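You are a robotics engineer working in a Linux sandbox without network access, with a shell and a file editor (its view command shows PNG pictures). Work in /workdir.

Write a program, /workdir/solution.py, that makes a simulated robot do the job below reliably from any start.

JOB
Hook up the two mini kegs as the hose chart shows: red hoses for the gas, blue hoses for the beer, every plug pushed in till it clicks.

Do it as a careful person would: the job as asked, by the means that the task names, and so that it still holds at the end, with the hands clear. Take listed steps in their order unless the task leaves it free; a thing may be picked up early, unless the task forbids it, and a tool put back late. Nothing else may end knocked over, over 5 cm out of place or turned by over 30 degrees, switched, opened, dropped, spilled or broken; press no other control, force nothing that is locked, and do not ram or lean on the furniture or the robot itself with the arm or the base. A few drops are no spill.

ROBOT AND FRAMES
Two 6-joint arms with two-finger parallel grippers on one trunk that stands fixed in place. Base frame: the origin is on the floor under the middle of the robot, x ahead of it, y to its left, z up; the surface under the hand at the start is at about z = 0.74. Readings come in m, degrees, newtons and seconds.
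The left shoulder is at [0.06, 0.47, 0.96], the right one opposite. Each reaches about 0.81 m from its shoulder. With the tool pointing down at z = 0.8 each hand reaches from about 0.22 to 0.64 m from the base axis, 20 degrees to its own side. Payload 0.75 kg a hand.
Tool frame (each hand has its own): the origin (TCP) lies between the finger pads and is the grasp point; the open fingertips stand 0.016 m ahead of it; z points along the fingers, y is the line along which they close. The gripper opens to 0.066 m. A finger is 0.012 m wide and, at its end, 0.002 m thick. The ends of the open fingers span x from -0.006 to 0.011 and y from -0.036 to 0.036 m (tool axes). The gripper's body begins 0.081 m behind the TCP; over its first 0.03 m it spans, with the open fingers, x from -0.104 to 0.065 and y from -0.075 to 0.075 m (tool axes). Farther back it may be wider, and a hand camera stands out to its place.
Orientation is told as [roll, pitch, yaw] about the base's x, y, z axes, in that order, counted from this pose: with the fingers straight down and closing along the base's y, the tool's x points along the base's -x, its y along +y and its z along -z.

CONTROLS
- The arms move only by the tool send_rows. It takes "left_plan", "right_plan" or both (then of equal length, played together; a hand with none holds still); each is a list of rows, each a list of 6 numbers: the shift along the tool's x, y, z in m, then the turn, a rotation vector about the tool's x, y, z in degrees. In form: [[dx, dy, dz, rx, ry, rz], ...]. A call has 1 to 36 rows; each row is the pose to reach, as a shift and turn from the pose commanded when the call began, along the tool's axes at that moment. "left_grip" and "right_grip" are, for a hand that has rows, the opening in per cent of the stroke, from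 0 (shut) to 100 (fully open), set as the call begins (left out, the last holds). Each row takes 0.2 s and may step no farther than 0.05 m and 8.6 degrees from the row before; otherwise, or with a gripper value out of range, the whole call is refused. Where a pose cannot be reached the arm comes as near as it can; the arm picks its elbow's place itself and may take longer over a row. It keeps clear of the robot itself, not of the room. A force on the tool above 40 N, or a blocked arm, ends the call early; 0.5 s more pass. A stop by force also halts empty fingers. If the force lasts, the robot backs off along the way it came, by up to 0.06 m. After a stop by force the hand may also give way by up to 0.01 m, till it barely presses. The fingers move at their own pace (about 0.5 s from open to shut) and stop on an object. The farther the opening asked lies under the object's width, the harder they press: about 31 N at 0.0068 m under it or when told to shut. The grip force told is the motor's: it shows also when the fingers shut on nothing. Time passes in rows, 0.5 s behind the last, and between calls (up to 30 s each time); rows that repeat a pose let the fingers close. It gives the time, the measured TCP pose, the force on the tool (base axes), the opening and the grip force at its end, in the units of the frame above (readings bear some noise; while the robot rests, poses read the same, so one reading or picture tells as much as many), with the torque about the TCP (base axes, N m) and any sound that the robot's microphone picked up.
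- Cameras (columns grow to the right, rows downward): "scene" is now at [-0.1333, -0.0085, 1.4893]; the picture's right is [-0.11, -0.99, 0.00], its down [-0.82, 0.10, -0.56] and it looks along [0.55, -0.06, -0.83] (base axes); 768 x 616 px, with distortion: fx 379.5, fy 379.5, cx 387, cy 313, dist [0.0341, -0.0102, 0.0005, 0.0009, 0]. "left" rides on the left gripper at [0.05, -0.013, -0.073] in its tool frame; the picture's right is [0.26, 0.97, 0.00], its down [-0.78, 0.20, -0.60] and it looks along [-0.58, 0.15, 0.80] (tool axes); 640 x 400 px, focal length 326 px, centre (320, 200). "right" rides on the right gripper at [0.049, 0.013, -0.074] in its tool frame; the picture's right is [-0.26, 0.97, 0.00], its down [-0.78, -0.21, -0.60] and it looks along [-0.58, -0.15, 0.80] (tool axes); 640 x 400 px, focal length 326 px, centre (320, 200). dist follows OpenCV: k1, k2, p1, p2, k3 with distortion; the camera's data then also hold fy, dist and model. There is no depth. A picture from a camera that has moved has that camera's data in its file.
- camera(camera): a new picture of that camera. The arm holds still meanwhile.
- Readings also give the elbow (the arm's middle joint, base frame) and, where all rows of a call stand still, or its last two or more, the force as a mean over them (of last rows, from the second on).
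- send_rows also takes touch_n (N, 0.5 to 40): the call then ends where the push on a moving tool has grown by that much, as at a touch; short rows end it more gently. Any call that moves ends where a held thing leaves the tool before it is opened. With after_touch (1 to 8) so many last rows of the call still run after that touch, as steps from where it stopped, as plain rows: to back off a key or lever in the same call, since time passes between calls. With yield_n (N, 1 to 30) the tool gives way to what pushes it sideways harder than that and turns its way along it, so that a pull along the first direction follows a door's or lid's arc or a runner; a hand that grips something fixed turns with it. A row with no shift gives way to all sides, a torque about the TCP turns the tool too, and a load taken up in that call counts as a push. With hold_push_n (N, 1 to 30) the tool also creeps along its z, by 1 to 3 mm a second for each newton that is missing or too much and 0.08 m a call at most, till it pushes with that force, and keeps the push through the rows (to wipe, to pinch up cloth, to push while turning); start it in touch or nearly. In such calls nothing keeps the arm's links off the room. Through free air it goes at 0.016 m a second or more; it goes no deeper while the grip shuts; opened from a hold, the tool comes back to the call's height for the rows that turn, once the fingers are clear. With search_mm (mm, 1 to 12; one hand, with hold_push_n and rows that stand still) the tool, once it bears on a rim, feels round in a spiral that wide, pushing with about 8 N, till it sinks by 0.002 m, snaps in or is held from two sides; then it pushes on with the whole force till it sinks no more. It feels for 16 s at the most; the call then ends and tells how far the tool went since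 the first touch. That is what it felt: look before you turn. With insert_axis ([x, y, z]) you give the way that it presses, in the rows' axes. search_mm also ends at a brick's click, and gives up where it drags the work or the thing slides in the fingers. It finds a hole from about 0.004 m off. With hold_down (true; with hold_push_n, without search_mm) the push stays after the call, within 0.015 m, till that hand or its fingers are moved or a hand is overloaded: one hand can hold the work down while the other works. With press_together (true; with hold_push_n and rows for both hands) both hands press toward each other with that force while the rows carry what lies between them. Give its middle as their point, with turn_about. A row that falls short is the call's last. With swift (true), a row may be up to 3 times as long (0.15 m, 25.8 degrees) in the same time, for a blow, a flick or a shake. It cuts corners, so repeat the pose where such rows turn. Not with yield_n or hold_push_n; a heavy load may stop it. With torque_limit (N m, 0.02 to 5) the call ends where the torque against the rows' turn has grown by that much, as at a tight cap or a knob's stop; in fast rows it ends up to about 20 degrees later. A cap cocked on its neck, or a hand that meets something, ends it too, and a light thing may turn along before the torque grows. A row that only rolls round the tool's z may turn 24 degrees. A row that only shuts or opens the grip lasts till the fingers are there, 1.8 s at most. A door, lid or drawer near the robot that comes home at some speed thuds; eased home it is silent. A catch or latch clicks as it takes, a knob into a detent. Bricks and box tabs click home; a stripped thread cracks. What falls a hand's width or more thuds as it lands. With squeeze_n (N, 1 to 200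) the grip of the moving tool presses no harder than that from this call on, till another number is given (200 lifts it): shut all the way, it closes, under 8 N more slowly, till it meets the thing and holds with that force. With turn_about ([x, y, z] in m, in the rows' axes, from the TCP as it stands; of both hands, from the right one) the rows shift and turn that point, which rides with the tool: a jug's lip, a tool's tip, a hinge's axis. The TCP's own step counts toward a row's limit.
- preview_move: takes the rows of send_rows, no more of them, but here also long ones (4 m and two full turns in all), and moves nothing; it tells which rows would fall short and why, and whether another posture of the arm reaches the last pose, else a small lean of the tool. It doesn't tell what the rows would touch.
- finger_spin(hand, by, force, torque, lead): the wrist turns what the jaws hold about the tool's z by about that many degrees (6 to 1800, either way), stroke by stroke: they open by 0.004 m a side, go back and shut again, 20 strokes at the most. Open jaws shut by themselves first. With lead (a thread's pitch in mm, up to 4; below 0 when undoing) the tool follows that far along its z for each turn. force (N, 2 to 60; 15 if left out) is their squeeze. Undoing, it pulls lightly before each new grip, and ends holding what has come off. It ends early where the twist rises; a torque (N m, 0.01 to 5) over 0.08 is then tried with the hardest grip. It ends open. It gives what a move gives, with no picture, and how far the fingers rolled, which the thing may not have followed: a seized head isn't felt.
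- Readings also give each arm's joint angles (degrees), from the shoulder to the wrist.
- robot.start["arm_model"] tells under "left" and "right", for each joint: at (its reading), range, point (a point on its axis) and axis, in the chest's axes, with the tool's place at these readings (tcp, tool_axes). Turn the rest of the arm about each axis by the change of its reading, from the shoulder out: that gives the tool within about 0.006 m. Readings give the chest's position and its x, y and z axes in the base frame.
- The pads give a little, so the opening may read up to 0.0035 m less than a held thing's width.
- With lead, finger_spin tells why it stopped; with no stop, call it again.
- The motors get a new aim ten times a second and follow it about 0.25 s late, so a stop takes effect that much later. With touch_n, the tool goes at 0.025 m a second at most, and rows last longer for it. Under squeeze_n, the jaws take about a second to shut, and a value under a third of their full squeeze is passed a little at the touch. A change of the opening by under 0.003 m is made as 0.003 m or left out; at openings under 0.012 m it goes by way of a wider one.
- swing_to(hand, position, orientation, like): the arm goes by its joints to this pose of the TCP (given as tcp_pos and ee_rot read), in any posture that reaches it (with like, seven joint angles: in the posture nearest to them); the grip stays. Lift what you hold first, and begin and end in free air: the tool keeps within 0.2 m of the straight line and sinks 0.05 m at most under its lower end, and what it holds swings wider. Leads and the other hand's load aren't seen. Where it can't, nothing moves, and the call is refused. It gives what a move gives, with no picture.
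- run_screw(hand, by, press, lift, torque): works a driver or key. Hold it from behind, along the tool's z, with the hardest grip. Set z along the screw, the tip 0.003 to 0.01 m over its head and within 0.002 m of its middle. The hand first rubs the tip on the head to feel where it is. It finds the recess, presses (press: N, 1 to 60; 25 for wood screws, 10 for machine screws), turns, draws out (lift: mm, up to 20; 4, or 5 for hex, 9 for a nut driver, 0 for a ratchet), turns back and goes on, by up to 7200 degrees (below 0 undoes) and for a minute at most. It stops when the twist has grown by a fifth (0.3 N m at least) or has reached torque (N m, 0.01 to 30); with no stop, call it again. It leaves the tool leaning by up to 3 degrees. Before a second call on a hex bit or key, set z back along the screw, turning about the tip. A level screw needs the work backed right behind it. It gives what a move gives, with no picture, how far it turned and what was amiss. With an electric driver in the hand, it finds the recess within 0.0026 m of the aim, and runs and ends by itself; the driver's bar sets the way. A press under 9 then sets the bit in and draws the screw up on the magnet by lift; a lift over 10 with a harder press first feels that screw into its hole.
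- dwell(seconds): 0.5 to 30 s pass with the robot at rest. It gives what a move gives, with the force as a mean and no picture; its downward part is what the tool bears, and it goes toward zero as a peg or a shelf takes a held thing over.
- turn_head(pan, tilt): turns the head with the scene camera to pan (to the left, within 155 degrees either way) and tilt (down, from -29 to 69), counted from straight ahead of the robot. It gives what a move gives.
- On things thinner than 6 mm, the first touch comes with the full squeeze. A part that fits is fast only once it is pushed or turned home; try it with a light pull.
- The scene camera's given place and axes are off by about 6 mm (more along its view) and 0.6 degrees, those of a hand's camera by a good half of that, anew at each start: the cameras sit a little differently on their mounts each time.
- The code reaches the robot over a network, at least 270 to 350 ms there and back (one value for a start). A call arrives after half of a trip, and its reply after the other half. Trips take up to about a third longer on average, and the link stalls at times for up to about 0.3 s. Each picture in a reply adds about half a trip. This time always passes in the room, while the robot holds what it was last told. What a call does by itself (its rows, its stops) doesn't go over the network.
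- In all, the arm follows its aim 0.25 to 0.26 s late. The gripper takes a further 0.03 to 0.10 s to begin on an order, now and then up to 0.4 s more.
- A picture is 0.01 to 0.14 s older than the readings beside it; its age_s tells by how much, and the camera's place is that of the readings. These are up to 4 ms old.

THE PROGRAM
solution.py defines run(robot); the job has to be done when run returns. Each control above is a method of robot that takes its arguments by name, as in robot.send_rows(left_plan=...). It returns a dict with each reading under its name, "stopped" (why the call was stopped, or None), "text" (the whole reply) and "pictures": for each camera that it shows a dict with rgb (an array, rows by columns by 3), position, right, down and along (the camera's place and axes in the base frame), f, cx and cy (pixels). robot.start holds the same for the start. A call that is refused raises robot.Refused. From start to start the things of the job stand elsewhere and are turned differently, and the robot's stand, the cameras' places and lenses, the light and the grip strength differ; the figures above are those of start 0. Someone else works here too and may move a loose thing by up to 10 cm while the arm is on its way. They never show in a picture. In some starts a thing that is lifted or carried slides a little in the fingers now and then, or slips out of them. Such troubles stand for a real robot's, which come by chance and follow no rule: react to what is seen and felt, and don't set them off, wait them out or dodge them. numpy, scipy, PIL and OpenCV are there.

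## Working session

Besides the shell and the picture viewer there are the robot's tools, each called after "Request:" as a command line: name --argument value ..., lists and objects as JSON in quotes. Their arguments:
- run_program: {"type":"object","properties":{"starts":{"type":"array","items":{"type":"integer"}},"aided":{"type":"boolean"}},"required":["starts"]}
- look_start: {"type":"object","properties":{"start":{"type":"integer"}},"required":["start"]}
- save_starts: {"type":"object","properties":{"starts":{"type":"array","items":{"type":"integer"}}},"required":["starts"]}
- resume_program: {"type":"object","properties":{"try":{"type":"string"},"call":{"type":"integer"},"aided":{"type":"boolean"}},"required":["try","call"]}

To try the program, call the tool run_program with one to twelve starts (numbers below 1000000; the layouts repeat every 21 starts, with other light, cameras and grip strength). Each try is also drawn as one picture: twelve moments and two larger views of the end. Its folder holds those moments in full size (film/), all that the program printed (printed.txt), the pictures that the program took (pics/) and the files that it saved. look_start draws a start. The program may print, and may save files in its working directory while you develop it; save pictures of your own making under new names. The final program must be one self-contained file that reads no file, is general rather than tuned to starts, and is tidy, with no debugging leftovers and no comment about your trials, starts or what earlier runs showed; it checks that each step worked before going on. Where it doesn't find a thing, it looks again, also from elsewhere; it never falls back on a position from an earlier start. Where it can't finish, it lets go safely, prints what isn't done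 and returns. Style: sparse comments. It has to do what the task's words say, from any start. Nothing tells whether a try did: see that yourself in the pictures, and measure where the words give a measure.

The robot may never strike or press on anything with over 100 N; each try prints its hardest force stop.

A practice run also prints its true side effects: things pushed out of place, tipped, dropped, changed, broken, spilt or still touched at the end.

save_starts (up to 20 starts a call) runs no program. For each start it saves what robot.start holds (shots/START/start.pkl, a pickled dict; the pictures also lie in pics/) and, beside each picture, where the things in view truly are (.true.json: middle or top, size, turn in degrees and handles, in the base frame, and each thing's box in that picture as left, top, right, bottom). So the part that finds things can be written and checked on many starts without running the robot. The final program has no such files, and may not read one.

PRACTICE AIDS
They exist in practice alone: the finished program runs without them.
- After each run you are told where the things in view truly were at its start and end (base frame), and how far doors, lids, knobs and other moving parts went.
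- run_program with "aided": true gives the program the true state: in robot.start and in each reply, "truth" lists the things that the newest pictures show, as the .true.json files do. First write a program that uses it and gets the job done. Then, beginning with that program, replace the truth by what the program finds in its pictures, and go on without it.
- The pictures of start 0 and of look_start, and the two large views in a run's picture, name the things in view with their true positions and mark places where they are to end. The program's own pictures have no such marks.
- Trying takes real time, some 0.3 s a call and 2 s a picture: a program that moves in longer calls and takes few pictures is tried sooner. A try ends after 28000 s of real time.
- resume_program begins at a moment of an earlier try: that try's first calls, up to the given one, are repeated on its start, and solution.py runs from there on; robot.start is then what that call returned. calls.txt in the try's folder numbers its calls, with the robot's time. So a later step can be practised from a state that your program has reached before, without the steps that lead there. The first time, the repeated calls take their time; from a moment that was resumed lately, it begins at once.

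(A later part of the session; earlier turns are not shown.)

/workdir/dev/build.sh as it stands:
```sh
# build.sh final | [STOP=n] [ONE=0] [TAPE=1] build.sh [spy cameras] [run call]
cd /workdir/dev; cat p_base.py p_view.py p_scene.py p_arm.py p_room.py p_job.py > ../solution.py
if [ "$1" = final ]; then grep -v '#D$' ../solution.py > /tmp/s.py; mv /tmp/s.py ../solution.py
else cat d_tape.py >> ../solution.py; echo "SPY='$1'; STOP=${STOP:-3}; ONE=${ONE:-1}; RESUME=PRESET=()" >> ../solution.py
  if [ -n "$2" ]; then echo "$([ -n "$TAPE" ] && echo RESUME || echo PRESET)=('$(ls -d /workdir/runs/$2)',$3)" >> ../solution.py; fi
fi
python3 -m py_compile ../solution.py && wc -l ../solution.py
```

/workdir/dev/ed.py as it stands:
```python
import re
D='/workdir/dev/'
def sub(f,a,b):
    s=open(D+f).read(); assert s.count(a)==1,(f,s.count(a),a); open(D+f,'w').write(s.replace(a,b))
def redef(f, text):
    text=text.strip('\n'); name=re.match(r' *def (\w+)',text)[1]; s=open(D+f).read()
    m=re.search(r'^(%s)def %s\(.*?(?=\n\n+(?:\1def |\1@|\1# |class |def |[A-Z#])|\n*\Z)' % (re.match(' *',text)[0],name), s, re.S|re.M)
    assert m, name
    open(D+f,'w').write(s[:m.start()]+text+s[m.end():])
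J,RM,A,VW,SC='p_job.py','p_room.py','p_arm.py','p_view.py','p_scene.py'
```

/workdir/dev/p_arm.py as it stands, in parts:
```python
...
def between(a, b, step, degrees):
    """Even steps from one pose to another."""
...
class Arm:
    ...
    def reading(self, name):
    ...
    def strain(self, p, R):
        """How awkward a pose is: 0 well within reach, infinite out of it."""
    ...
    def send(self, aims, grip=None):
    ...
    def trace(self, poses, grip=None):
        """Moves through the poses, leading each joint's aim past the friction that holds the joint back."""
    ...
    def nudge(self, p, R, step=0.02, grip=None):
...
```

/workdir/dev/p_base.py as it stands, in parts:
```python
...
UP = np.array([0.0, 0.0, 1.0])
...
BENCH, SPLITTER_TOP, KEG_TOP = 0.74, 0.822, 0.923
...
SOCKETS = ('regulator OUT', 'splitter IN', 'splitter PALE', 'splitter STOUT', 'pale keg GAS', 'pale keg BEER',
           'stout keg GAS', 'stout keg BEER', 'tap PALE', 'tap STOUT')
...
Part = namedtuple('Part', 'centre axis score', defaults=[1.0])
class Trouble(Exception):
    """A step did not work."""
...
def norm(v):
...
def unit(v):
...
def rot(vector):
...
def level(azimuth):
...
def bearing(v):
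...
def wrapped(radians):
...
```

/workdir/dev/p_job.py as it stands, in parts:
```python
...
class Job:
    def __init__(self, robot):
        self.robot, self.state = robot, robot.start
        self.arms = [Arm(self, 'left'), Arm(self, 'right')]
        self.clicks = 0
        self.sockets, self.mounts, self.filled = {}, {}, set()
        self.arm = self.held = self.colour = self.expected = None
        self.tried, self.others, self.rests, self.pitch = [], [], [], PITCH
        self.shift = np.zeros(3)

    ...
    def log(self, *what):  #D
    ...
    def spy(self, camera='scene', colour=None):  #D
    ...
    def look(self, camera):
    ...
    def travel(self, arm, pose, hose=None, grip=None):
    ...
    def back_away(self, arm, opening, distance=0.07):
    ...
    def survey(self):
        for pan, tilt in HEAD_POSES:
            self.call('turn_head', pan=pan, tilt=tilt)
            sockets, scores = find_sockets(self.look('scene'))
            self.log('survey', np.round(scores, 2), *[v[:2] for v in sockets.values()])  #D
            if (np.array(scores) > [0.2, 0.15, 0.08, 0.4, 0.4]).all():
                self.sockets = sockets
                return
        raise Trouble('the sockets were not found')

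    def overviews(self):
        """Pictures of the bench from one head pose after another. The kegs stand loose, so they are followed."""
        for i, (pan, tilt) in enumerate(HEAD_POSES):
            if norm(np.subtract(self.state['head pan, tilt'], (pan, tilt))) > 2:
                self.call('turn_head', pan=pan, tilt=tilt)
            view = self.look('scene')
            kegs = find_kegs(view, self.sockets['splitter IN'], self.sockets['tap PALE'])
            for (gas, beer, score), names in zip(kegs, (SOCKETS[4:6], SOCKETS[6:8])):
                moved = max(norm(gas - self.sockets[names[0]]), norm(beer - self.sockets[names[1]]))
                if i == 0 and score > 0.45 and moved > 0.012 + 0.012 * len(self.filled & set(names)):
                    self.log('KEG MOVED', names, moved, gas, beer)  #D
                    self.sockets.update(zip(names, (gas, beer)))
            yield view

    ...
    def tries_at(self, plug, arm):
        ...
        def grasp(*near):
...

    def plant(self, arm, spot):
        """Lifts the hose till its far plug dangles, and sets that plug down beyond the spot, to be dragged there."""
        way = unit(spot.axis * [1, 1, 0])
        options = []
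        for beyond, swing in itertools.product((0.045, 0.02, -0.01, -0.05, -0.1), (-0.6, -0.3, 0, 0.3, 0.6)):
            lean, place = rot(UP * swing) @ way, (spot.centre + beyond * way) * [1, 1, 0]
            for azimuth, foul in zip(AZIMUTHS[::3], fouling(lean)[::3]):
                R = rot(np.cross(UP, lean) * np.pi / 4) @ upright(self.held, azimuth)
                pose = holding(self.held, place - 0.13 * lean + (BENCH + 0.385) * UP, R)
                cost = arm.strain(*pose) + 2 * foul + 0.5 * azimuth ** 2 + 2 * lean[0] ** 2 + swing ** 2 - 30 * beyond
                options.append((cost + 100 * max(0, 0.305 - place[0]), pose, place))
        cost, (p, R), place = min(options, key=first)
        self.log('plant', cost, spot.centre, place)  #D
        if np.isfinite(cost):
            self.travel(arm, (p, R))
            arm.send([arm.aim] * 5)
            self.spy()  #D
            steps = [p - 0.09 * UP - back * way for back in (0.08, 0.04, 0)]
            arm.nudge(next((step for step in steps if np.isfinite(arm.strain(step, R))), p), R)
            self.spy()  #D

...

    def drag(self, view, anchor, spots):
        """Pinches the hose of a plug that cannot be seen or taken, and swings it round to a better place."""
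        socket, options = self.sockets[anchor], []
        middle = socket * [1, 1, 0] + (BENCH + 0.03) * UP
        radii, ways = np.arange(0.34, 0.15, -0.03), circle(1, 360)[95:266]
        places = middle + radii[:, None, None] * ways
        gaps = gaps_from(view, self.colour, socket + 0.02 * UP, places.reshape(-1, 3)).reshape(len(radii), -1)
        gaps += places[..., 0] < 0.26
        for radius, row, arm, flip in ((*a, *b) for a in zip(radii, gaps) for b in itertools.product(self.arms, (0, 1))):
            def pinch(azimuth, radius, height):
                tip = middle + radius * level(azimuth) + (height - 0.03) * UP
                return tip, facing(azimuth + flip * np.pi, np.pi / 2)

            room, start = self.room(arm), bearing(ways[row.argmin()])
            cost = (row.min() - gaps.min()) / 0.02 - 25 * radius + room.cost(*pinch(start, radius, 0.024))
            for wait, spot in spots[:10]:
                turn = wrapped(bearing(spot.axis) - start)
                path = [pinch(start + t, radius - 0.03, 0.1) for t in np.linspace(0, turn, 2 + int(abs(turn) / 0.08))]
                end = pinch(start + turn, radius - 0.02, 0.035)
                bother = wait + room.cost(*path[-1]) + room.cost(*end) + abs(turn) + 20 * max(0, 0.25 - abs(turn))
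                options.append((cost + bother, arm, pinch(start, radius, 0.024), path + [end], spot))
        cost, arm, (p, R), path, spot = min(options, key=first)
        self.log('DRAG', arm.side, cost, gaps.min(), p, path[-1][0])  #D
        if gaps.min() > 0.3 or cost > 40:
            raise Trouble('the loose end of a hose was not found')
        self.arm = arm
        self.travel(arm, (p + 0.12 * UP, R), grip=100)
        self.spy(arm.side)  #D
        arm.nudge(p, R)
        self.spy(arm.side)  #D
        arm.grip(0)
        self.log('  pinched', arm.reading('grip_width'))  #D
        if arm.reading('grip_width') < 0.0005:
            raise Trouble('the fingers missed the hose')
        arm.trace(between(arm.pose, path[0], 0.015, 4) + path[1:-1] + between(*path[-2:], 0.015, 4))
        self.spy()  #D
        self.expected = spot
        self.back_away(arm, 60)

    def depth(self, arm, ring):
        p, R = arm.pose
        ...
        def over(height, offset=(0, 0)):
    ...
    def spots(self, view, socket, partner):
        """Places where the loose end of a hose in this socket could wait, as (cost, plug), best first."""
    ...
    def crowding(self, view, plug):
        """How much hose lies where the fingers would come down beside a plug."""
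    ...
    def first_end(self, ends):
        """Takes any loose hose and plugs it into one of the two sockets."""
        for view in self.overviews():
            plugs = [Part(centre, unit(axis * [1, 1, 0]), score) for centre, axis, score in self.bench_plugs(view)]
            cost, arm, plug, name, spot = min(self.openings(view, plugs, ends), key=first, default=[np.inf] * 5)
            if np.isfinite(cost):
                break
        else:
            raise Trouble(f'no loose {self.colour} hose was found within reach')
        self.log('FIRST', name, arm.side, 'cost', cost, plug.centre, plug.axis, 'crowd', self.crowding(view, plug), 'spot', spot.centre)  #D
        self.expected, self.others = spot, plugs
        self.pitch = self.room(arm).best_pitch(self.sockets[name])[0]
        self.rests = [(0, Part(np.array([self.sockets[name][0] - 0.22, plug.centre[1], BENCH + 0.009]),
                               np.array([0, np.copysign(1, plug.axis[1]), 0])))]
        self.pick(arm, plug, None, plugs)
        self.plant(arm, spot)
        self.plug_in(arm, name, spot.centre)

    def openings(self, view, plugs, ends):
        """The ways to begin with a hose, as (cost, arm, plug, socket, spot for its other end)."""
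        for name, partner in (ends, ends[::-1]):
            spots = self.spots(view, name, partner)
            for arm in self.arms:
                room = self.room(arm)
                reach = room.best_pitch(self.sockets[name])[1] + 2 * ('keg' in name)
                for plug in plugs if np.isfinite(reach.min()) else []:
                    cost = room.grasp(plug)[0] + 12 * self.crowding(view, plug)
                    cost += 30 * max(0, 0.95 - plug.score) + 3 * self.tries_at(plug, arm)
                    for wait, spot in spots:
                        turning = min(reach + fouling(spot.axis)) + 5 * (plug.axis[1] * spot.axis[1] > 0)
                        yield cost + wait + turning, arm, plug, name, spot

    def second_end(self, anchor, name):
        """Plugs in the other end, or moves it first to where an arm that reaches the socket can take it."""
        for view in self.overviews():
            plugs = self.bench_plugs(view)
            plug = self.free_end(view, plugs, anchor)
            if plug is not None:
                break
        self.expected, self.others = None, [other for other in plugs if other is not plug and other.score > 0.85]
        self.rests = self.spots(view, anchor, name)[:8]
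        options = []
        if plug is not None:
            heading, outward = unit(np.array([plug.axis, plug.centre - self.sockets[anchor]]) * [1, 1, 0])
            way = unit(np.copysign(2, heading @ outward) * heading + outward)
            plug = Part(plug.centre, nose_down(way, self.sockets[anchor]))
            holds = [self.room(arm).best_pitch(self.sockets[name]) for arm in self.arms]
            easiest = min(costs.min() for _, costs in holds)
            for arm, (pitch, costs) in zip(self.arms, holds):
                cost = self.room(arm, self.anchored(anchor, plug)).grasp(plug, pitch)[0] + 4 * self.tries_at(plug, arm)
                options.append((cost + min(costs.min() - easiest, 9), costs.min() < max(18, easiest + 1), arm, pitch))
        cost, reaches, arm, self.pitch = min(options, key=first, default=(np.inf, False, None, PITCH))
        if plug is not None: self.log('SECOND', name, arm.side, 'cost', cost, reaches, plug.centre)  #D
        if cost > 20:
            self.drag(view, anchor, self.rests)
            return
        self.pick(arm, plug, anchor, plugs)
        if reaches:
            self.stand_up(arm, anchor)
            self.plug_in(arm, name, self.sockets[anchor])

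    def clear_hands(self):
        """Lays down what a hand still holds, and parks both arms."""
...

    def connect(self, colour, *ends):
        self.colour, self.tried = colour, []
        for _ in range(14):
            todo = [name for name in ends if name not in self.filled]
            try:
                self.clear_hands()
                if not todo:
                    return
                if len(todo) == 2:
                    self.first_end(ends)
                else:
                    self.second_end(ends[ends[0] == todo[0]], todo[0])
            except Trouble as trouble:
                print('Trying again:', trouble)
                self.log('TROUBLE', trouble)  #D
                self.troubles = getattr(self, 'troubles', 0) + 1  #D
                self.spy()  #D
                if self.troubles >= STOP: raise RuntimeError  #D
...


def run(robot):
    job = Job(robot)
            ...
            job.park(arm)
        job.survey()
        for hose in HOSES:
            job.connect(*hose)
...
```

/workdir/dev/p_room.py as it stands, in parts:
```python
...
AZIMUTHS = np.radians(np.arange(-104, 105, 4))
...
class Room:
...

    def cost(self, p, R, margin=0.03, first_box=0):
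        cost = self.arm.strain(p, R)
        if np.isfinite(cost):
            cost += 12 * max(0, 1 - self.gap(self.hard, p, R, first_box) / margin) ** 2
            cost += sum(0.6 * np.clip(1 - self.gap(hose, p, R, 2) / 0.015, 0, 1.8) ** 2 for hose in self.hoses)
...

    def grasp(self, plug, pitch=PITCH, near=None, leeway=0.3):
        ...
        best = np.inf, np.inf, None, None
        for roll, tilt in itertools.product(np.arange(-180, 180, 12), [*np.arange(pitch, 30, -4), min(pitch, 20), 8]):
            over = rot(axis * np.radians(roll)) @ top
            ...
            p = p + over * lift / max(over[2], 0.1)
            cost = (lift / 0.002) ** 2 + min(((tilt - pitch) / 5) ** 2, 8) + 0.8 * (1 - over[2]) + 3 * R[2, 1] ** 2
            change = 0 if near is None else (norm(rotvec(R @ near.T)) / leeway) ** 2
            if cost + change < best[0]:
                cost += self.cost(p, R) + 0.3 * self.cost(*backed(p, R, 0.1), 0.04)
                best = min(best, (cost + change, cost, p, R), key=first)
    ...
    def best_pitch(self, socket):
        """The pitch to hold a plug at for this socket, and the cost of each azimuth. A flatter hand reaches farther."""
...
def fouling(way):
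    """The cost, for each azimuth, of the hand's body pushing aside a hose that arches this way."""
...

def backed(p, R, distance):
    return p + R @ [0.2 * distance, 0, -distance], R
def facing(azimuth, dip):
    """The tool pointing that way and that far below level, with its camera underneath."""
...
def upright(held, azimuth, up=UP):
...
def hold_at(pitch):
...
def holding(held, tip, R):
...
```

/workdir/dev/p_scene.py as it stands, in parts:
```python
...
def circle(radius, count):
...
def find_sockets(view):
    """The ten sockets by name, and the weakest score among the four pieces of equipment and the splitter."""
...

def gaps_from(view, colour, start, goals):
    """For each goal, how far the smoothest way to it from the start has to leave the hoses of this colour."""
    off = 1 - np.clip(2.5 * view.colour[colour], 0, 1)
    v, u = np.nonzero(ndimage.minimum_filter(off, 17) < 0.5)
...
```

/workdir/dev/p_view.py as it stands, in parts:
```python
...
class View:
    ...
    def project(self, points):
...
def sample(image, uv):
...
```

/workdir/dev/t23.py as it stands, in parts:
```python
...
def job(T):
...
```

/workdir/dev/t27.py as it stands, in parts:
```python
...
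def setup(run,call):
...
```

```bash
cd /workdir/dev; cp p_job.py old_job.py; cp p_room.py old_room.py; cp p_scene.py old_scene.py; python3 - <<'E'
exec(open('/workdir/dev/ed.py').read())
sub(SC,'''def gaps_from(view, colour, start, goals):''','''def strands(view, colour):
    """Like the view's colour map, but surer of thin hoses, whose pixels are mixed with the bench's colour."""
    r, g, b = np.moveaxis(view.smooth, -1, 0)
    strength = (r - g) / (r + g + 20) if colour == 'red' else (b - r) / (b + r + 20)
    ground = cv2.medianBlur(np.clip(128 + 128 * strength, 0, 255).astype(np.uint8), 15) / np.float32(128) - 1
    faint = np.clip((strength - np.maximum(ground, -0.1) - 0.08) / 0.24, 0, 1)
    return np.maximum(view.colour[colour], faint * (ground < 0.12))


def find_pinned(view, keg):
    """The two places where a hose comes out from under the keg, each with how well it shows; None if none does."""
    options = [(0.58, None)]
    for colour in view.colour:
        hose = cv2.dilate(strands(view, colour), np.ones((2, 2)))
        for offset, heading in itertools.product(np.arange(0.01, 0.08, 0.002), np.radians(np.arange(-35, 36, 4))):
            middle = keg * [1, 1, 0] + (BENCH + 0.004) * UP - offset * level(heading)
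            way, half = level(heading + np.pi / 2), np.sqrt(max(0.072 ** 2 - offset ** 2, 0.025 ** 2))
            outside = half + np.arange(0.008, 0.06, 0.006)
            left, right, under = [sample(hose, view.project(middle + np.outer(s, way))).mean()
                                  for s in (outside, -outside, np.linspace(-0.012, 0.012, 5))]
            ends = Part(middle + half * way, way, left), Part(middle - half * way, -way, right)
            options.append(((left + right) / 2 - under, ends))
    return max(options, key=first)[1]


def gaps_from(view, colour, start, goals):''')
sub(SC,'np.clip(2.5 * view.colour[colour], 0, 1)','np.clip(1.7 * strands(view, colour), 0, 1)')
sub(RM,'def cost(self, p, R, margin=0.03, first_box=0):','def cost(self, p, R, margin=0.03, first_box=0, weight=12):')
sub(RM,'cost += 12 * max(0, 1 - self.gap','cost += weight * max(0, 1 - self.gap')
sub(RM,'cost += self.cost(p, R) + 0.3','cost += self.cost(p, R, 0.026, weight=42) + 0.3')
sub(RM,'''        for roll, tilt in itertools.product(np.arange(-180, 180, 12), [*np.arange(pitch, 30, -4), min(pitch, 20), 8]):''','''        tilts = [*np.arange(pitch, 30, -4), min(pitch, 20), 8, -10]
        for roll, tilt in itertools.product(np.arange(-180, 180, 12), tilts):''')
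sub(RM,'''            cost = (lift / 0.002) ** 2 + min(((tilt - pitch) / 5) ** 2, 8) + 0.8 * (1 - over[2]) + 3 * R[2, 1] ** 2
''','''            cost = (lift / 0.002) ** 2 + min(((tilt - pitch) / 5) ** 2, 7.5 + abs(tilt - pitch) / 40)
            cost += 0.8 * (1 - over[2]) + 3 * R[2, 1] ** 2
''')
sub(RM,'''def backed(p, R, distance):''','''def dangling(arm, held, spot):
    """How to hold a hose so that its far plug dangles a little beyond the spot, as (cost, pose)."""
    way, best = unit(spot.axis * [1, 1, 0]), (np.inf, None)
    for short, swing in itertools.product((0, 0.025, 0.055, 0.095, 0.145, 0.2), (0, -0.3, 0.3, -0.6, 0.6)):
        lean, place = rot(UP * swing) @ way, (spot.centre + (0.045 - short) * way) * [1, 1, 0]
        least = 30 * short + (short / 0.05) ** 2 + 2 * lean[0] ** 2 + swing ** 2 + 100 * max(0, 0.305 - place[0])
        for azimuth, cost in zip(AZIMUTHS[::3], (least + 2 * fouling(lean) + 0.5 * AZIMUTHS ** 2)[::3]):
            if cost < best[0]:
                R = rot(np.cross(UP, lean) * np.pi / 4) @ upright(held, azimuth)
                pose = holding(held, place - 0.13 * lean + (BENCH + 0.385) * UP, R)
                best = min(best, (cost + arm.strain(*pose), pose), key=first)
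    return best


def peeling(near, far, reach, dip, skew, lean):
    """The poses of a hand that pinches a hose beside a keg, draws it round in front and lays it straight again."""
    side, length = np.sign(near.axis[1]), reach + norm(near.centre - far.centre)

    def pose(origin, distance, swing, height, turn):
        R = rot([0, -lean, 0]) @ facing(bearing(-near.axis) + side * turn, dip)
        return origin + rot(UP * side * swing) @ (distance * near.axis) + height * UP - 0.018 * R[:, 2], R

    return [pose(near.centre, reach, 0, -0.011, skew), pose(near.centre, 0.95 * reach, 0.8, 0.015, skew + 0.25),
            pose(near.centre, reach, 1.5, 0.03, 1.1), pose(far.centre, 0.92 * length + 0.02, 1.85, 0.08, 1.3),
            pose(far.centre, length, 1.2, 0.05, 0.9), pose(far.centre, length + 0.02, 0.5, 0.012, skew)]


def backed(p, R, distance):''')
redef(J,'''
    def plant(self, arm, spot):
        """Lifts the hose till its far plug dangles, and sets that plug down beyond the spot, to be dragged there."""
        cost, pose = dangling(arm, self.held, spot)
        self.log('plant', cost, spot.centre)  #D
        if pose is None:
            raise Trouble('the far end of the hose cannot be laid out')
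        self.travel(arm, pose)
        arm.send([arm.aim] * 5)
        self.spy()  #D
        p, R = pose
        steps = [p - 0.09 * UP - back * unit(spot.axis * [1, 1, 0]) for back in (0.08, 0.04, 0)]
        arm.nudge(next((step for step in steps if np.isfinite(arm.strain(step, R))), p), R)
        self.spy()  #D
''')
sub(J,'''                reach = room.best_pitch(self.sockets[name])[1] + 2 * ('keg' in name)
                for plug in plugs if np.isfinite(reach.min()) else []:
                    cost = room.grasp(plug)[0] + 12 * self.crowding(view, plug)
                    cost += 30 * max(0, 0.95 - plug.score) + 3 * self.tries_at(plug, arm)
                    for wait, spot in spots:
                        turning = min(reach + fouling(spot.axis)) + 5 * (plug.axis[1] * spot.axis[1] > 0)
                        yield cost + wait + turning, arm, plug, name, spot
''','''                pitch, reach = room.best_pitch(self.sockets[name])
                if not np.isfinite(reach.min()):
                    continue
                ways = [(wait + min(reach + fouling(spot.axis)) + dangling(arm, hold_at(pitch - 3), spot)[0], spot)
                        for wait, spot in spots if wait < spots[0][0] + 10]
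                for plug in plugs:
                    cost = room.grasp(plug)[0] + 12 * self.crowding(view, plug) + 2 * ('keg' in name)
                    cost += 30 * max(0, 0.95 - plug.score) + 3 * self.tries_at(plug, arm)
                    for bother, spot in ways:
                        yield cost + bother + 5 * (plug.axis[1] * spot.axis[1] > 0), arm, plug, name, spot
''')
sub(J,'''        self.rests = [(0, Part(np.array([self.sockets[name][0] - 0.22, plug.centre[1], BENCH + 0.009]),
                               np.array([0, np.copysign(1, plug.axis[1]), 0])))]
''','''        # Should the plug have to be put down again, it goes farther out, which draws its hose straight.
        way = np.array([0, np.copysign(1, plug.axis[1]), 0])
        x = np.clip(plug.centre[0] - 0.08 * plug.axis[0], 0.3, self.sockets['splitter IN'][0] - 0.15)
        y = np.clip(plug.centre[1] + way[1] * np.array([0.14, 0.07, 0]), self.sockets['tap STOUT'][1] - 0.08,
                    self.sockets['regulator OUT'][1] + 0.1)
        self.rests = [(1.5 * i, Part(np.array([x, y[i], BENCH + 0.009]), way)) for i in range(3)]
''')
redef(J,'''
    def drag(self, view, anchor, spots):
        """Pinches the hose of a plug that cannot be seen or taken, and swings it round to a better place."""
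        socket, options = self.sockets[anchor], []
        middle = socket * [1, 1, 0] + (BENCH + 0.03) * UP
        radii, ways = np.arange(0.38, 0.15, -0.025), circle(1, 360)[95:266]
        places = middle + radii[:, None, None] * ways
        gaps = gaps_from(view, self.colour, socket + 0.02 * UP, places.reshape(-1, 3)).reshape(len(radii), -1)
        for i, arm, flip, dip in itertools.product(range(2, len(radii)), self.arms, (0, np.pi), (1.57, 1.1)):
            def pinch(azimuth, radius, height):
                return middle + radius * level(azimuth) + (height - 0.03) * UP, facing(azimuth + flip, dip)

            room, start = self.room(arm), bearing(ways[gaps[i].argmin()])
            grip = pinch(start, radii[i], 0.022)
            cost = (gaps[i].min() + gaps[i - 2].min() - 2 * gaps.min()) / 0.02 - 25 * radii[i] + 3 * (dip < 1.5)
            cost += room.cost(*grip, weight=30) + 50 * (grip[0][0] < 0.26) + 3 * self.tries_at(Part(grip[0], UP), arm)
            for wait, spot in spots[:8] if cost < 40 else []:
                turn = wrapped(bearing(spot.axis) - start)
                turns = np.linspace(0, turn, 2 + int(abs(turn) / 0.2))
                path = [grip, *(pinch(start + t, radii[i] - 0.03, 0.1) for t in turns)]
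                path.append(pinch(start + turn, radii[i] - 0.02, 0.035))
                bother = wait + room.cost(*path[-2]) + room.cost(*path[-1]) + abs(turn) + 20 * max(0, 0.35 - abs(turn))
                options.append((cost + bother, arm, path, spot))
        cost, arm, path, spot = min(options, key=first, default=[np.inf] * 4)
        if gaps.min() > 0.3 or cost > 40:
            raise Trouble('the loose end of a hose was not found')
        self.log('DRAG', arm.side, cost, gaps.min(), path[0][0], path[-1][0])  #D
        self.pull(arm, path)
        self.expected = spot

    def pull(self, arm, path):
        """Pinches a hose at the first pose, takes it through the others and lets go."""
        self.arm, (p, R) = arm, path[0]
        self.tried.append((p, arm))
        self.travel(arm, backed(p, R, 0.11), grip=80)
        self.spy(arm.side)  #D
        arm.nudge(p + 0.015 * UP, R)
        self.spy(arm.side)  #D
        arm.nudge(p + 0.006 * UP, R, grip=25)
        arm.nudge(p, R, grip=0)
        self.log('  pinched', arm.reading('grip_width'), arm.reading('wrist_force'))  #D
        self.spy(arm.side)  #D
        if arm.reading('grip_width') < 0.0005:
            raise Trouble('the fingers missed the hose')
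        for pose in path[1:]:  #D
            arm.nudge(*pose, 0.012); self.spy(); self.log('  pull', arm.pose[0], arm.reading('grip_width'), arm.reading('wrist_force'))  #D
        if 0:  #D
         arm.trace([pose for a, b in zip([arm.pose] + path[1:], path[1:]) for pose in between(a, b, 0.012, 4)])
        self.back_away(arm, 60)

    def peel(self, ends):
        """Draws a hose out sideways from under a keg. Pulled lengthwise, it would take the keg along."""
        options = []
        for arm, (near, far) in itertools.product(self.arms, (ends, ends[::-1])):
            room = self.room(arm)
            for reach, dip, skew, lean in itertools.product((0.05, 0.07, 0.09), (1.25, 1.0), (0.2, 0.6), (0, 0.2, 0.4)):
                path = peeling(near, far, reach, dip, skew, lean)
                cost = sum(room.cost(*pose, weight=30) for pose in path) + 20 * reach + 2 * skew + 5 * lean
                cost += 10 * (1 - near.score) + 3 * self.tries_at(Part(path[0][0], UP), arm)
                options.append((cost, arm, path))
                if cost <= min(options, key=first)[0]: pars = reach, dip, skew, lean, [round(room.cost(*pose, weight=30), 1) for pose in path]  #D
        cost, arm, path = min(options, key=first)
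        self.log('PEEL', arm.side, cost, path[0][0], pars)  #D
        if cost > 40:
            raise Trouble('there is no room to draw a hose out from under a keg')
        self.pull(arm, path)
''')
sub(J,'''            sockets, scores = find_sockets(self.look('scene'))
''','''            view = self.look('scene')
            sockets, scores = find_sockets(view)
''')
sub(J,'''                self.sockets = sockets
                return
''','''                self.sockets = sockets
                return view
''')
sub(J,'''    def connect(self, colour, *ends):''','''    def prepare(self):
        """Finds the sockets, and frees any hose that a keg stands on."""
        for attempt in range(5):
            view = self.survey()
            kegs = [(self.sockets[gas] + self.sockets[beer]) / 2 for gas, beer in (SOCKETS[4:6], SOCKETS[6:8])]
            pinned = find_pinned(view, kegs[0]) or find_pinned(view, kegs[1])
            if pinned is None or attempt == 4:
                return
            try:
                self.peel(pinned)
            except Trouble as trouble:
                print('Trying again:', trouble)
                self.log('TROUBLE', trouble)  #D
            self.clear_hands()

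    def connect(self, colour, *ends):''')
sub(J,'''        job.survey()
''','''        job.prepare()
        if STOP == 0: return  #D
''')
sub(J,'''        if cost > 20:
            self.drag(view, anchor, self.rests)
''','''        if cost > min(15 + 4 * self.drags, 25 if plug is None else np.inf) or np.isinf(cost):
            self.drags += 1
            self.drag(view, anchor, self.rests)
''')
sub(J,"if cost > min(15 + 4 * self.drags, 25 if plug is None else np.inf) or np.isinf(cost):","if cost > 15 + 5 * self.drags:")
sub(J,"self.colour, self.tried = colour, []","self.colour, self.tried, self.drags = colour, [], 0")
sub(J,"        self.clicks = 0\n","        self.clicks = self.drags = 0\n")
E
cat > t31.py <<'E'
from t27 import *
import glob,time
for d in sorted(glob.glob('../runs/03[026]_*')):
    run=d.split('/')[-1]
    if run[:3]=='030' and run[-1] in '34': continue
    T,j,L=setup(run,11); v=V(T[11],'scene') if T[11][0]=='camera' else None
    if v is None: v=V(T[next(int(l.split()[0]) for l in L if ' survey ' in l)],'scene')
    for g,b in (SOCKETS[4:6],SOCKETS[6:8]):
        t=time.time(); e=find_pinned(v,(j.sockets[g]+j.sockets[b])/2)
        if e:
            print(run,g,e,time.time()-t); j.pull=lambda arm,path:print(np.array([p for p,R in path])); t=time.time()
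            try: j.peel(e)
            except Trouble as x: print(x)
            print(time.time()-t)
E
python3 t31.py
```

```text
036_start12 stout keg GAS (Part(centre=array([ 0.451, -0.22 ,  0.744]), axis=array([-0.087,  0.996,  0.   ]), score=np.float32(0.8134052)), Part(centre=array([ 0.455, -0.27 ,  0.744]), axis=array([ 0.087, -0.996, -0.   ]), score=np.float32(0.8269589))) 0.23386311531066895
  0    0 PEEL right 5.066 [ 0.438 -0.163  0.747] (0.05, 1.0, 0.6, 0.2, [np.float64(0.0), np.float64(0.0), np.float64(0.0), np.float64(0.0), np.float64(0.0), np.float64(0.0)])
[[ 0.438 -0.163  0.747]
 [ 0.404 -0.184  0.772]
 [ 0.389 -0.217  0.787]
 [ 0.339 -0.308  0.837]
 [ 0.348 -0.237  0.807]
 [ 0.38  -0.163  0.77 ]]
0.16281509399414062
036_start14 pale keg GAS (Part(centre=array([0.435, 0.027, 0.744]), axis=array([0.052, 0.999, 0.   ]), score=np.float32(0.7458774)), Part(centre=array([ 0.429, -0.087,  0.744]), axis=array([-0.052, -0.999, -0.   ]), score=np.float32(0.6073842))) 0.23914766311645508
  0    0 PEEL left 54.871 [0.436 0.102 0.75 ] (0.07, 1.25, 0.6, 0, [np.float64(12.2), np.float64(0.4), np.float64(0.0), np.float64(16.5), np.float64(20.3), np.float64(0.4)])
there is no room to draw a hose out from under a keg
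0.1797327995300293
```

```bash
cd /workdir/dev; python3 - <<'E'
exec(open('/workdir/dev/ed.py').read())
redef(RM,'''
def peeling(near, far, reach, dip, skew, lean):
    """The poses of a hand that pinches a hose beside a keg, draws it round in front and lays it straight again."""
    side, length = np.sign(near.axis[1]), reach + norm(near.centre - far.centre)

    def pose(origin, distance, swing, rise, turn):
        R = rot([0, -lean * (origin is near), 0]) @ facing(bearing(-near.axis) + side * turn, dip)
        way = rot(UP * side * swing) @ near.axis * np.cos(rise) + UP * np.sin(rise)
        return origin.centre + distance * way - 0.018 * R[:, 2], R

    rise = np.arccos(min(0.9, (far.centre[0] - 0.29) / (length + 0.02)))
    return [pose(near, reach, 0, -0.011 / reach, skew), pose(near, 0.95 * reach, 0.8, 0.2, skew + 0.2),
            pose(near, reach, 1.5, 0.4, 1.1), pose(far, length + 0.02, 1.95, rise, 1.1),
            pose(far, length, 1.2, rise, 0.9), pose(far, length + 0.02, 0.5, 0.06, 0.4)]
''')
sub(J,"itertools.product((0.05, 0.07, 0.09), (1.25, 1.0), (0.2, 0.6), (0, 0.2, 0.4))","itertools.product((0.06, 0.08), (1.3, 1.15, 1.0), (0.3, 0.7), (0, 0.2, 0.4))")
sub(SC,"    return max(options, key=first)[1]\n","    print('pinned', round(max(o[0] for o in options[1:]), 2))  #D\n    return max(options, key=first)[1]\n")
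E
python3 t31.py | tr '\n' ' '; grep -v '#D$' p_scene.py > /tmp/x; cp /tmp/x p_scene.py
```

```text
pinned 0.39 pinned 0.2 pinned 0.05 pinned 0.39 pinned 0.01 pinned 0.03 pinned 0.02 pinned 0.27 pinned 0.32 pinned 0.04 pinned 0.0 pinned 0.02 pinned 0.3 pinned 0.29 pinned 0.33 pinned 0.34 pinned 0.34 pinned 0.13 pinned 0.03 pinned 0.36 pinned 0.07 pinned 0.82 036_start12 stout keg GAS (Part(centre=array([ 0.451, -0.22 ,  0.744]), axis=array([-0.087,  0.996,  0.   ]), score=np.float32(0.8134052)), Part(centre=array([ 0.455, -0.27 ,  0.744]), axis=array([ 0.087, -0.996, -0.   ]), score=np.float32(0.8269589))) 0.24548649787902832   0    0 PEEL right 5.466 [ 0.436 -0.155  0.747] (0.06, 1.0, 0.7, 0.2, [np.float64(0.0), np.float64(0.0), np.float64(0.0), np.float64(0.0), np.float64(0.0), np.float64(0.0)]) [[ 0.436 -0.155  0.747]  [ 0.397 -0.18   0.769]  [ 0.384 -0.217  0.78 ]  [ 0.342 -0.319  0.816]  [ 0.352 -0.237  0.807]  [ 0.379 -0.153  0.767]] 0.1541292667388916 pinned 0.1 pinned 0.24 pinned 0.68 036_start14 pale keg GAS (Part(centre=array([0.435, 0.027, 0.744]), axis=array([0.052, 0.999, 0.   ]), score=np.float32(0.7458774)), Part(centre=array([ 0.429, -0.087,  0.744]), axis=array([-0.052, -0.999, -0.   ]), score=np.float32(0.6073842))) 0.24035358428955078   0    0 PEEL left 11.159 [0.428 0.092 0.746] (0.06, 1.15, 0.7, 0.4, [np.float64(1.3), np.float64(0.2), np.float64(0.0), np.float64(1.6), np.float64(0.0), np.float64(1.0)]) [[ 0.428  0.092  0.746]  [ 0.386  0.073  0.768]  [ 0.368  0.038  0.78 ]  [ 0.291 -0.128  0.896]  [ 0.31  -0.031  0.882]  [ 0.343  0.095  0.772]] 0.18898820877075195 pinned 0.34 pinned 0.32 pinned 0.04 pinned 0.0 pinned 0.02 pinned 0.0 pinned 0.01 
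```

```bash
cd /workdir/dev; sed -i 's/options = \[(0.58, None)\]/options = [(0.53, None)]/' p_scene.py; STOP=0 sh build.sh 'scene left right'
```

```text
1732 ../solution.py
```

Request:
run_program --starts '[12,14]' --aided true

```text
start 12: the program ran to its end; ended at 18 s after 12 calls; force stops 0; side effects: none; picture: runs/037_start12/film.png
truly, at the start (base frame, m): red gas hose middle [0.381, 0.007, 0.744]; red plug middle [0.368, 0.247, 0.749], turned 179.0 degrees; red plug middle [0.396, -0.234, 0.749], turned -176.0 degrees; red gas hose middle [0.443, -0.13, 0.744]; red plug middle [0.432, 0.11, 0.749], turned -177.0 degrees; red plug middle [0.459, -0.371, 0.749], turned 166.0 degrees; red gas hose middle [0.306, -0.054, 0.744]; red plug middle [0.255, 0.18, 0.749], turned 179.0 degrees; red plug middle [0.394, -0.278, 0.749], turned -62.0 degrees; blue beer hose middle [0.366, -0.174, 0.744]; blue plug middle [0.352, 0.067, 0.749], turned 178.0 degrees; blue plug middle [0.379, -0.415, 0.749], turned 176.0 degrees; blue beer hose middle [0.329, -0.267, 0.745]; blue plug middle [0.321, -0.026, 0.749], turned -91.0 degrees; blue plug middle [0.351, -0.507, 0.749], turned -179.0 degrees; pale ale tap handle middle [0.478, -0.405, 0.895], turned to 0.0 degrees (shut 0.0, open 35.0)
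truly, at the end (base frame, m): red gas hose middle [0.381, 0.007, 0.744]; red plug middle [0.368, 0.247, 0.749], turned 179.0 degrees; red plug middle [0.396, -0.234, 0.749], turned -176.0 degrees; red gas hose middle [0.443, -0.13, 0.744]; red plug middle [0.432, 0.11, 0.749], turned -177.0 degrees; red plug middle [0.459, -0.371, 0.749], turned 166.0 degrees; red gas hose middle [0.306, -0.054, 0.744]; red plug middle [0.255, 0.18, 0.749], turned 179.0 degrees; red plug middle [0.394, -0.278, 0.749], turned -62.0 degrees; blue beer hose middle [0.366, -0.174, 0.744]; blue plug middle [0.352, 0.067, 0.749], turned 178.0 degrees; blue beer hose middle [0.329, -0.267, 0.745]; blue plug middle [0.321, -0.026, 0.749], turned -91.0 degrees; blue plug middle [0.351, -0.507, 0.749], turned -179.0 degrees; pale ale keg middle [0.556, -0.078, 0.831], turned -78.0 degrees; stout keg middle [0.514, -0.246, 0.834], turned -90.0 degrees
truly, parts that move: pale ale tap handle turns from 0 (shut) to 35 (open) degrees: 0 at the start, 0 to 0 on the way, 0 at the end; stout tap handle turns from 0 (shut) to 35 (open) degrees: 0 at the start, 0 to 0 on the way, 0 at the end

start 14: the program ran to its end; ended at 18 s after 12 calls; force stops 0; side effects: none; picture: runs/037_start14/film.png
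truly, at the start (base frame, m): red gas hose middle [0.378, 0.097, 0.747]; red plug middle [0.433, 0.328, 0.749], turned 167.0 degrees; red plug middle [0.255, -0.102, 0.753], turned 157.0 degrees; red gas hose middle [0.373, -0.038, 0.744]; red plug middle [0.358, 0.202, 0.749], turned -176.0 degrees; red plug middle [0.39, -0.279, 0.749], turned -175.0 degrees; red gas hose middle [0.242, 0.006, 0.745]; red plug middle [0.223, 0.246, 0.75], turned -88.0 degrees; red plug middle [0.295, -0.226, 0.75], turned -69.0 degrees; blue beer hose middle [0.437, -0.106, 0.744]; blue plug middle [0.455, 0.134, 0.749], turned 174.0 degrees; blue plug middle [0.423, -0.346, 0.749], turned 173.0 degrees; blue beer hose middle [0.273, -0.084, 0.744]; blue plug middle [0.289, 0.155, 0.749], turned 167.0 degrees; blue plug middle [0.271, -0.325, 0.749], turned 178.0 degrees; pale ale keg middle [0.475, -0.03, 0.835], turned -94.0 degrees
truly, at the end (base frame, m): red gas hose middle [0.378, 0.097, 0.747]; red plug middle [0.255, -0.102, 0.753], turned 157.0 degrees; red gas hose middle [0.373, -0.038, 0.744]; red plug middle [0.39, -0.279, 0.749], turned -175.0 degrees; red gas hose middle [0.242, 0.006, 0.745]; red plug middle [0.223, 0.246, 0.75], turned -88.0 degrees; red plug middle [0.295, -0.226, 0.75], turned -69.0 degrees; blue beer hose middle [0.437, -0.106, 0.744]; blue plug middle [0.455, 0.134, 0.749], turned 174.0 degrees; blue plug middle [0.423, -0.346, 0.749], turned 173.0 degrees; blue beer hose middle [0.273, -0.084, 0.744]; blue plug middle [0.289, 0.155, 0.749], turned 167.0 degrees; blue plug middle [0.271, -0.325, 0.749], turned 178.0 degrees; pale ale keg middle [0.475, -0.03, 0.835], turned -94.0 degrees; stout tap handle middle [0.478, -0.435, 0.895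], turned to 0.0 degrees (shut 0.0, open 35.0); pale ale tap handle middle [0.478, -0.355, 0.895], turned to 0.0 degrees (shut 0.0, open 35.0)
truly, parts that move: pale ale tap handle turns from 0 (shut) to 35 (open) degrees: 0 at the start, 0 to 0 on the way, 0 at the end; stout tap handle turns from 0 (shut) to 35 (open) degrees: 0 at the start, 0 to 0 on the way, 0 at the end
```

```bash
cd /workdir; head -30 runs/037_start14/printed.txt | grep -v '^ *$'
```

```text
  2    1 mount left [-1.73  3.2  -7.2 ] 0.739
  4    4 mount left [-1.47  2.27 -7.48] 0.695
  6    6 mount right [-0.4   2.01 -8.82] 0.76
  8    8 mount right [ 0.13  1.6  -8.54] 0.743
 10   10 survey [0.58 0.63 0.36 0.69 0.66] [0.512 0.279] [0.512 0.205] [0.512 0.153] [0.512 0.101] [ 0.4774 -0.0041] [ 0.4726 -0.0599] [ 0.511 -0.166] [ 0.511 -0.222] [ 0.538 -0.354] [ 0.538 -0.434]
 10   10 PEEL left 12.102 [0.4287 0.0934 0.7465] (0.06, 1.15, 0.7, 0.4, [1.3, 0.2, 0.0, 1.9, 0.0, 1.0])
 10   10 travel left [0.357  0.1452 0.8154] cost 0.09 gap 0.041
Traceback (most recent call last):
  File "solution.py", line 1695, in run
    _run(Tape(robot, *RESUME))
    ~~~~^^^^^^^^^^^^^^^^^^^^^^
  File "solution.py", line 1633, in run
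    job.prepare()
    ~~~~~~~~~~~^^
  File "solution.py", line 1598, in prepare
    self.peel(pinned)
    ~~~~~~~~~^^^^^^^^
  File "solution.py", line 1369, in peel
    self.pull(arm, path)
    ~~~~~~~~~^^^^^^^^^^^
  File "solution.py", line 1339, in pull
    self.spy(arm.side)  #D
    ~~~~~~~~^^^^^^^^^^
  File "solution.py", line 971, in spy
    if reply: self.log('  spy', camera, [(t['centre'], t['tilt']) for t in reply.get('truth') or [] if t['name'] == self.colour + ' plug' and t['centre'][2] > 0.751])  #D
                                                                                                                    ~~~~~~~~~~~~^~~~~~~~~
TypeError: unsupported operand type(s) for +: 'NoneType' and 'str'
```

```bash
cd /workdir/dev; python3 - <<'E'
exec(open('/workdir/dev/ed.py').read())
sub(J,"[(t['centre'], t['tilt']) for t in reply.get('truth') or [] if t['name'] == self.colour + ' plug' and t['centre'][2] > 0.751]","[(t['centre'], t['tilt'], t['yaw']) for t in reply.get('truth') or [] if t['name'] == f'{self.colour} plug' and t['centre'][2] > 0.751 or not self.colour and t['name'].endswith('keg')]")
E
STOP=0 sh build.sh 'scene left right'
```

```text
1732 ../solution.py
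```

Request:
run_program --starts '[12,14]' --aided true

```text
start 12: the program ran to its end; ended at 135 s after 73 calls; force stops 0; side effects: none; picture: runs/038_start12/film.png
truly, at the start (base frame, m): red gas hose middle [0.381, 0.007, 0.744]; red plug middle [0.368, 0.247, 0.749], turned 179.0 degrees; red plug middle [0.396, -0.234, 0.749], turned -176.0 degrees; red gas hose middle [0.443, -0.13, 0.744]; red plug middle [0.432, 0.11, 0.749], turned -177.0 degrees; red plug middle [0.459, -0.371, 0.749], turned 166.0 degrees; red gas hose middle [0.306, -0.054, 0.744]; red plug middle [0.255, 0.18, 0.749], turned 179.0 degrees; red plug middle [0.394, -0.278, 0.749], turned -62.0 degrees; blue beer hose middle [0.366, -0.174, 0.744]; blue plug middle [0.352, 0.067, 0.749], turned 178.0 degrees; blue plug middle [0.379, -0.415, 0.749], turned 176.0 degrees; blue beer hose middle [0.329, -0.267, 0.745]; blue plug middle [0.321, -0.026, 0.749], turned -91.0 degrees; blue plug middle [0.351, -0.507, 0.749], turned -179.0 degrees; pale ale tap handle middle [0.478, -0.405, 0.895], turned to 0.0 degrees (shut 0.0, open 35.0)
truly, at the end (base frame, m): red gas hose middle [0.368, 0.006, 0.744]; red plug middle [0.368, 0.247, 0.749], turned -180.0 degrees; red plug middle [0.396, -0.233, 0.749], turned -161.0 degrees; red gas hose middle [0.404, -0.144, 0.747]; red plug middle [0.374, 0.084, 0.749], turned -101.0 degrees; red plug middle [0.459, -0.371, 0.749], turned 180.0 degrees; red gas hose middle [0.306, -0.054, 0.744]; red plug middle [0.255, 0.18, 0.749], turned -179.0 degrees; red plug middle [0.394, -0.278, 0.749], turned -62.0 degrees; blue beer hose middle [0.366, -0.174, 0.744]; blue plug middle [0.351, 0.067, 0.749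], turned 5.0 degrees; blue plug middle [0.379, -0.415, 0.749], turned 176.0 degrees; blue beer hose middle [0.329, -0.267, 0.745]; blue plug middle [0.319, -0.026, 0.749], turned -89.0 degrees; blue plug middle [0.351, -0.507, 0.749], turned -178.0 degrees; stout tap handle middle [0.478, -0.485, 0.895], turned to 0.0 degrees (shut 0.0, open 35.0)
truly, parts that move: pale ale tap handle turns from 0 (shut) to 35 (open) degrees: 0 at the start, 0 to 0 on the way, 0 at the end; stout tap handle turns from 0 (shut) to 35 (open) degrees: 0 at the start, 0 to 0 on the way, 0 at the end

start 14: the program ran to its end; ended at 108 s after 50 calls; force stops 4, the hardest at 40 N; side effects: none; picture: runs/038_start14/film.png
truly, at the start (base frame, m): red gas hose middle [0.378, 0.097, 0.747]; red plug middle [0.433, 0.328, 0.749], turned 167.0 degrees; red plug middle [0.255, -0.102, 0.753], turned 157.0 degrees; red gas hose middle [0.373, -0.038, 0.744]; red plug middle [0.358, 0.202, 0.749], turned -176.0 degrees; red plug middle [0.39, -0.279, 0.749], turned -175.0 degrees; red gas hose middle [0.242, 0.006, 0.745]; red plug middle [0.223, 0.246, 0.75], turned -88.0 degrees; red plug middle [0.295, -0.226, 0.75], turned -69.0 degrees; blue beer hose middle [0.437, -0.106, 0.744]; blue plug middle [0.455, 0.134, 0.749], turned 174.0 degrees; blue plug middle [0.423, -0.346, 0.749], turned 173.0 degrees; blue beer hose middle [0.273, -0.084, 0.744]; blue plug middle [0.289, 0.155, 0.749], turned 167.0 degrees; blue plug middle [0.271, -0.325, 0.749], turned 178.0 degrees; pale ale keg middle [0.475, -0.03, 0.835], turned -94.0 degrees
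truly, at the end (base frame, m): red gas hose middle [0.381, 0.092, 0.746]; red plug middle [0.434, 0.323, 0.749], turned 173.0 degrees; red plug middle [0.255, -0.103, 0.752], turned 153.0 degrees; red gas hose middle [0.373, -0.038, 0.744]; red plug middle [0.358, 0.202, 0.749], turned -177.0 degrees; red plug middle [0.39, -0.279, 0.749], turned -178.0 degrees; red gas hose middle [0.242, 0.006, 0.745]; red plug middle [0.223, 0.246, 0.75], turned -88.0 degrees; red plug middle [0.295, -0.226, 0.75], turned -70.0 degrees; blue beer hose middle [0.437, -0.106, 0.744]; blue plug middle [0.455, 0.134, 0.749], turned 174.0 degrees; blue plug middle [0.423, -0.346, 0.749], turned 173.0 degrees; blue beer hose middle [0.273, -0.084, 0.744]; blue plug middle [0.289, 0.155, 0.749], turned 166.0 degrees; blue plug middle [0.271, -0.325, 0.749], turned 177.0 degrees; stout tap handle middle [0.478, -0.435, 0.895], turned to 0.0 degrees (shut 0.0, open 35.0)
truly, parts that move: pale ale tap handle turns from 0 (shut) to 35 (open) degrees: 0 at the start, 0 to 0 on the way, 0 at the end; stout tap handle turns from 0 (shut) to 35 (open) degrees: 0 at the start, 0 to 0 on the way, 0 at the end
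```

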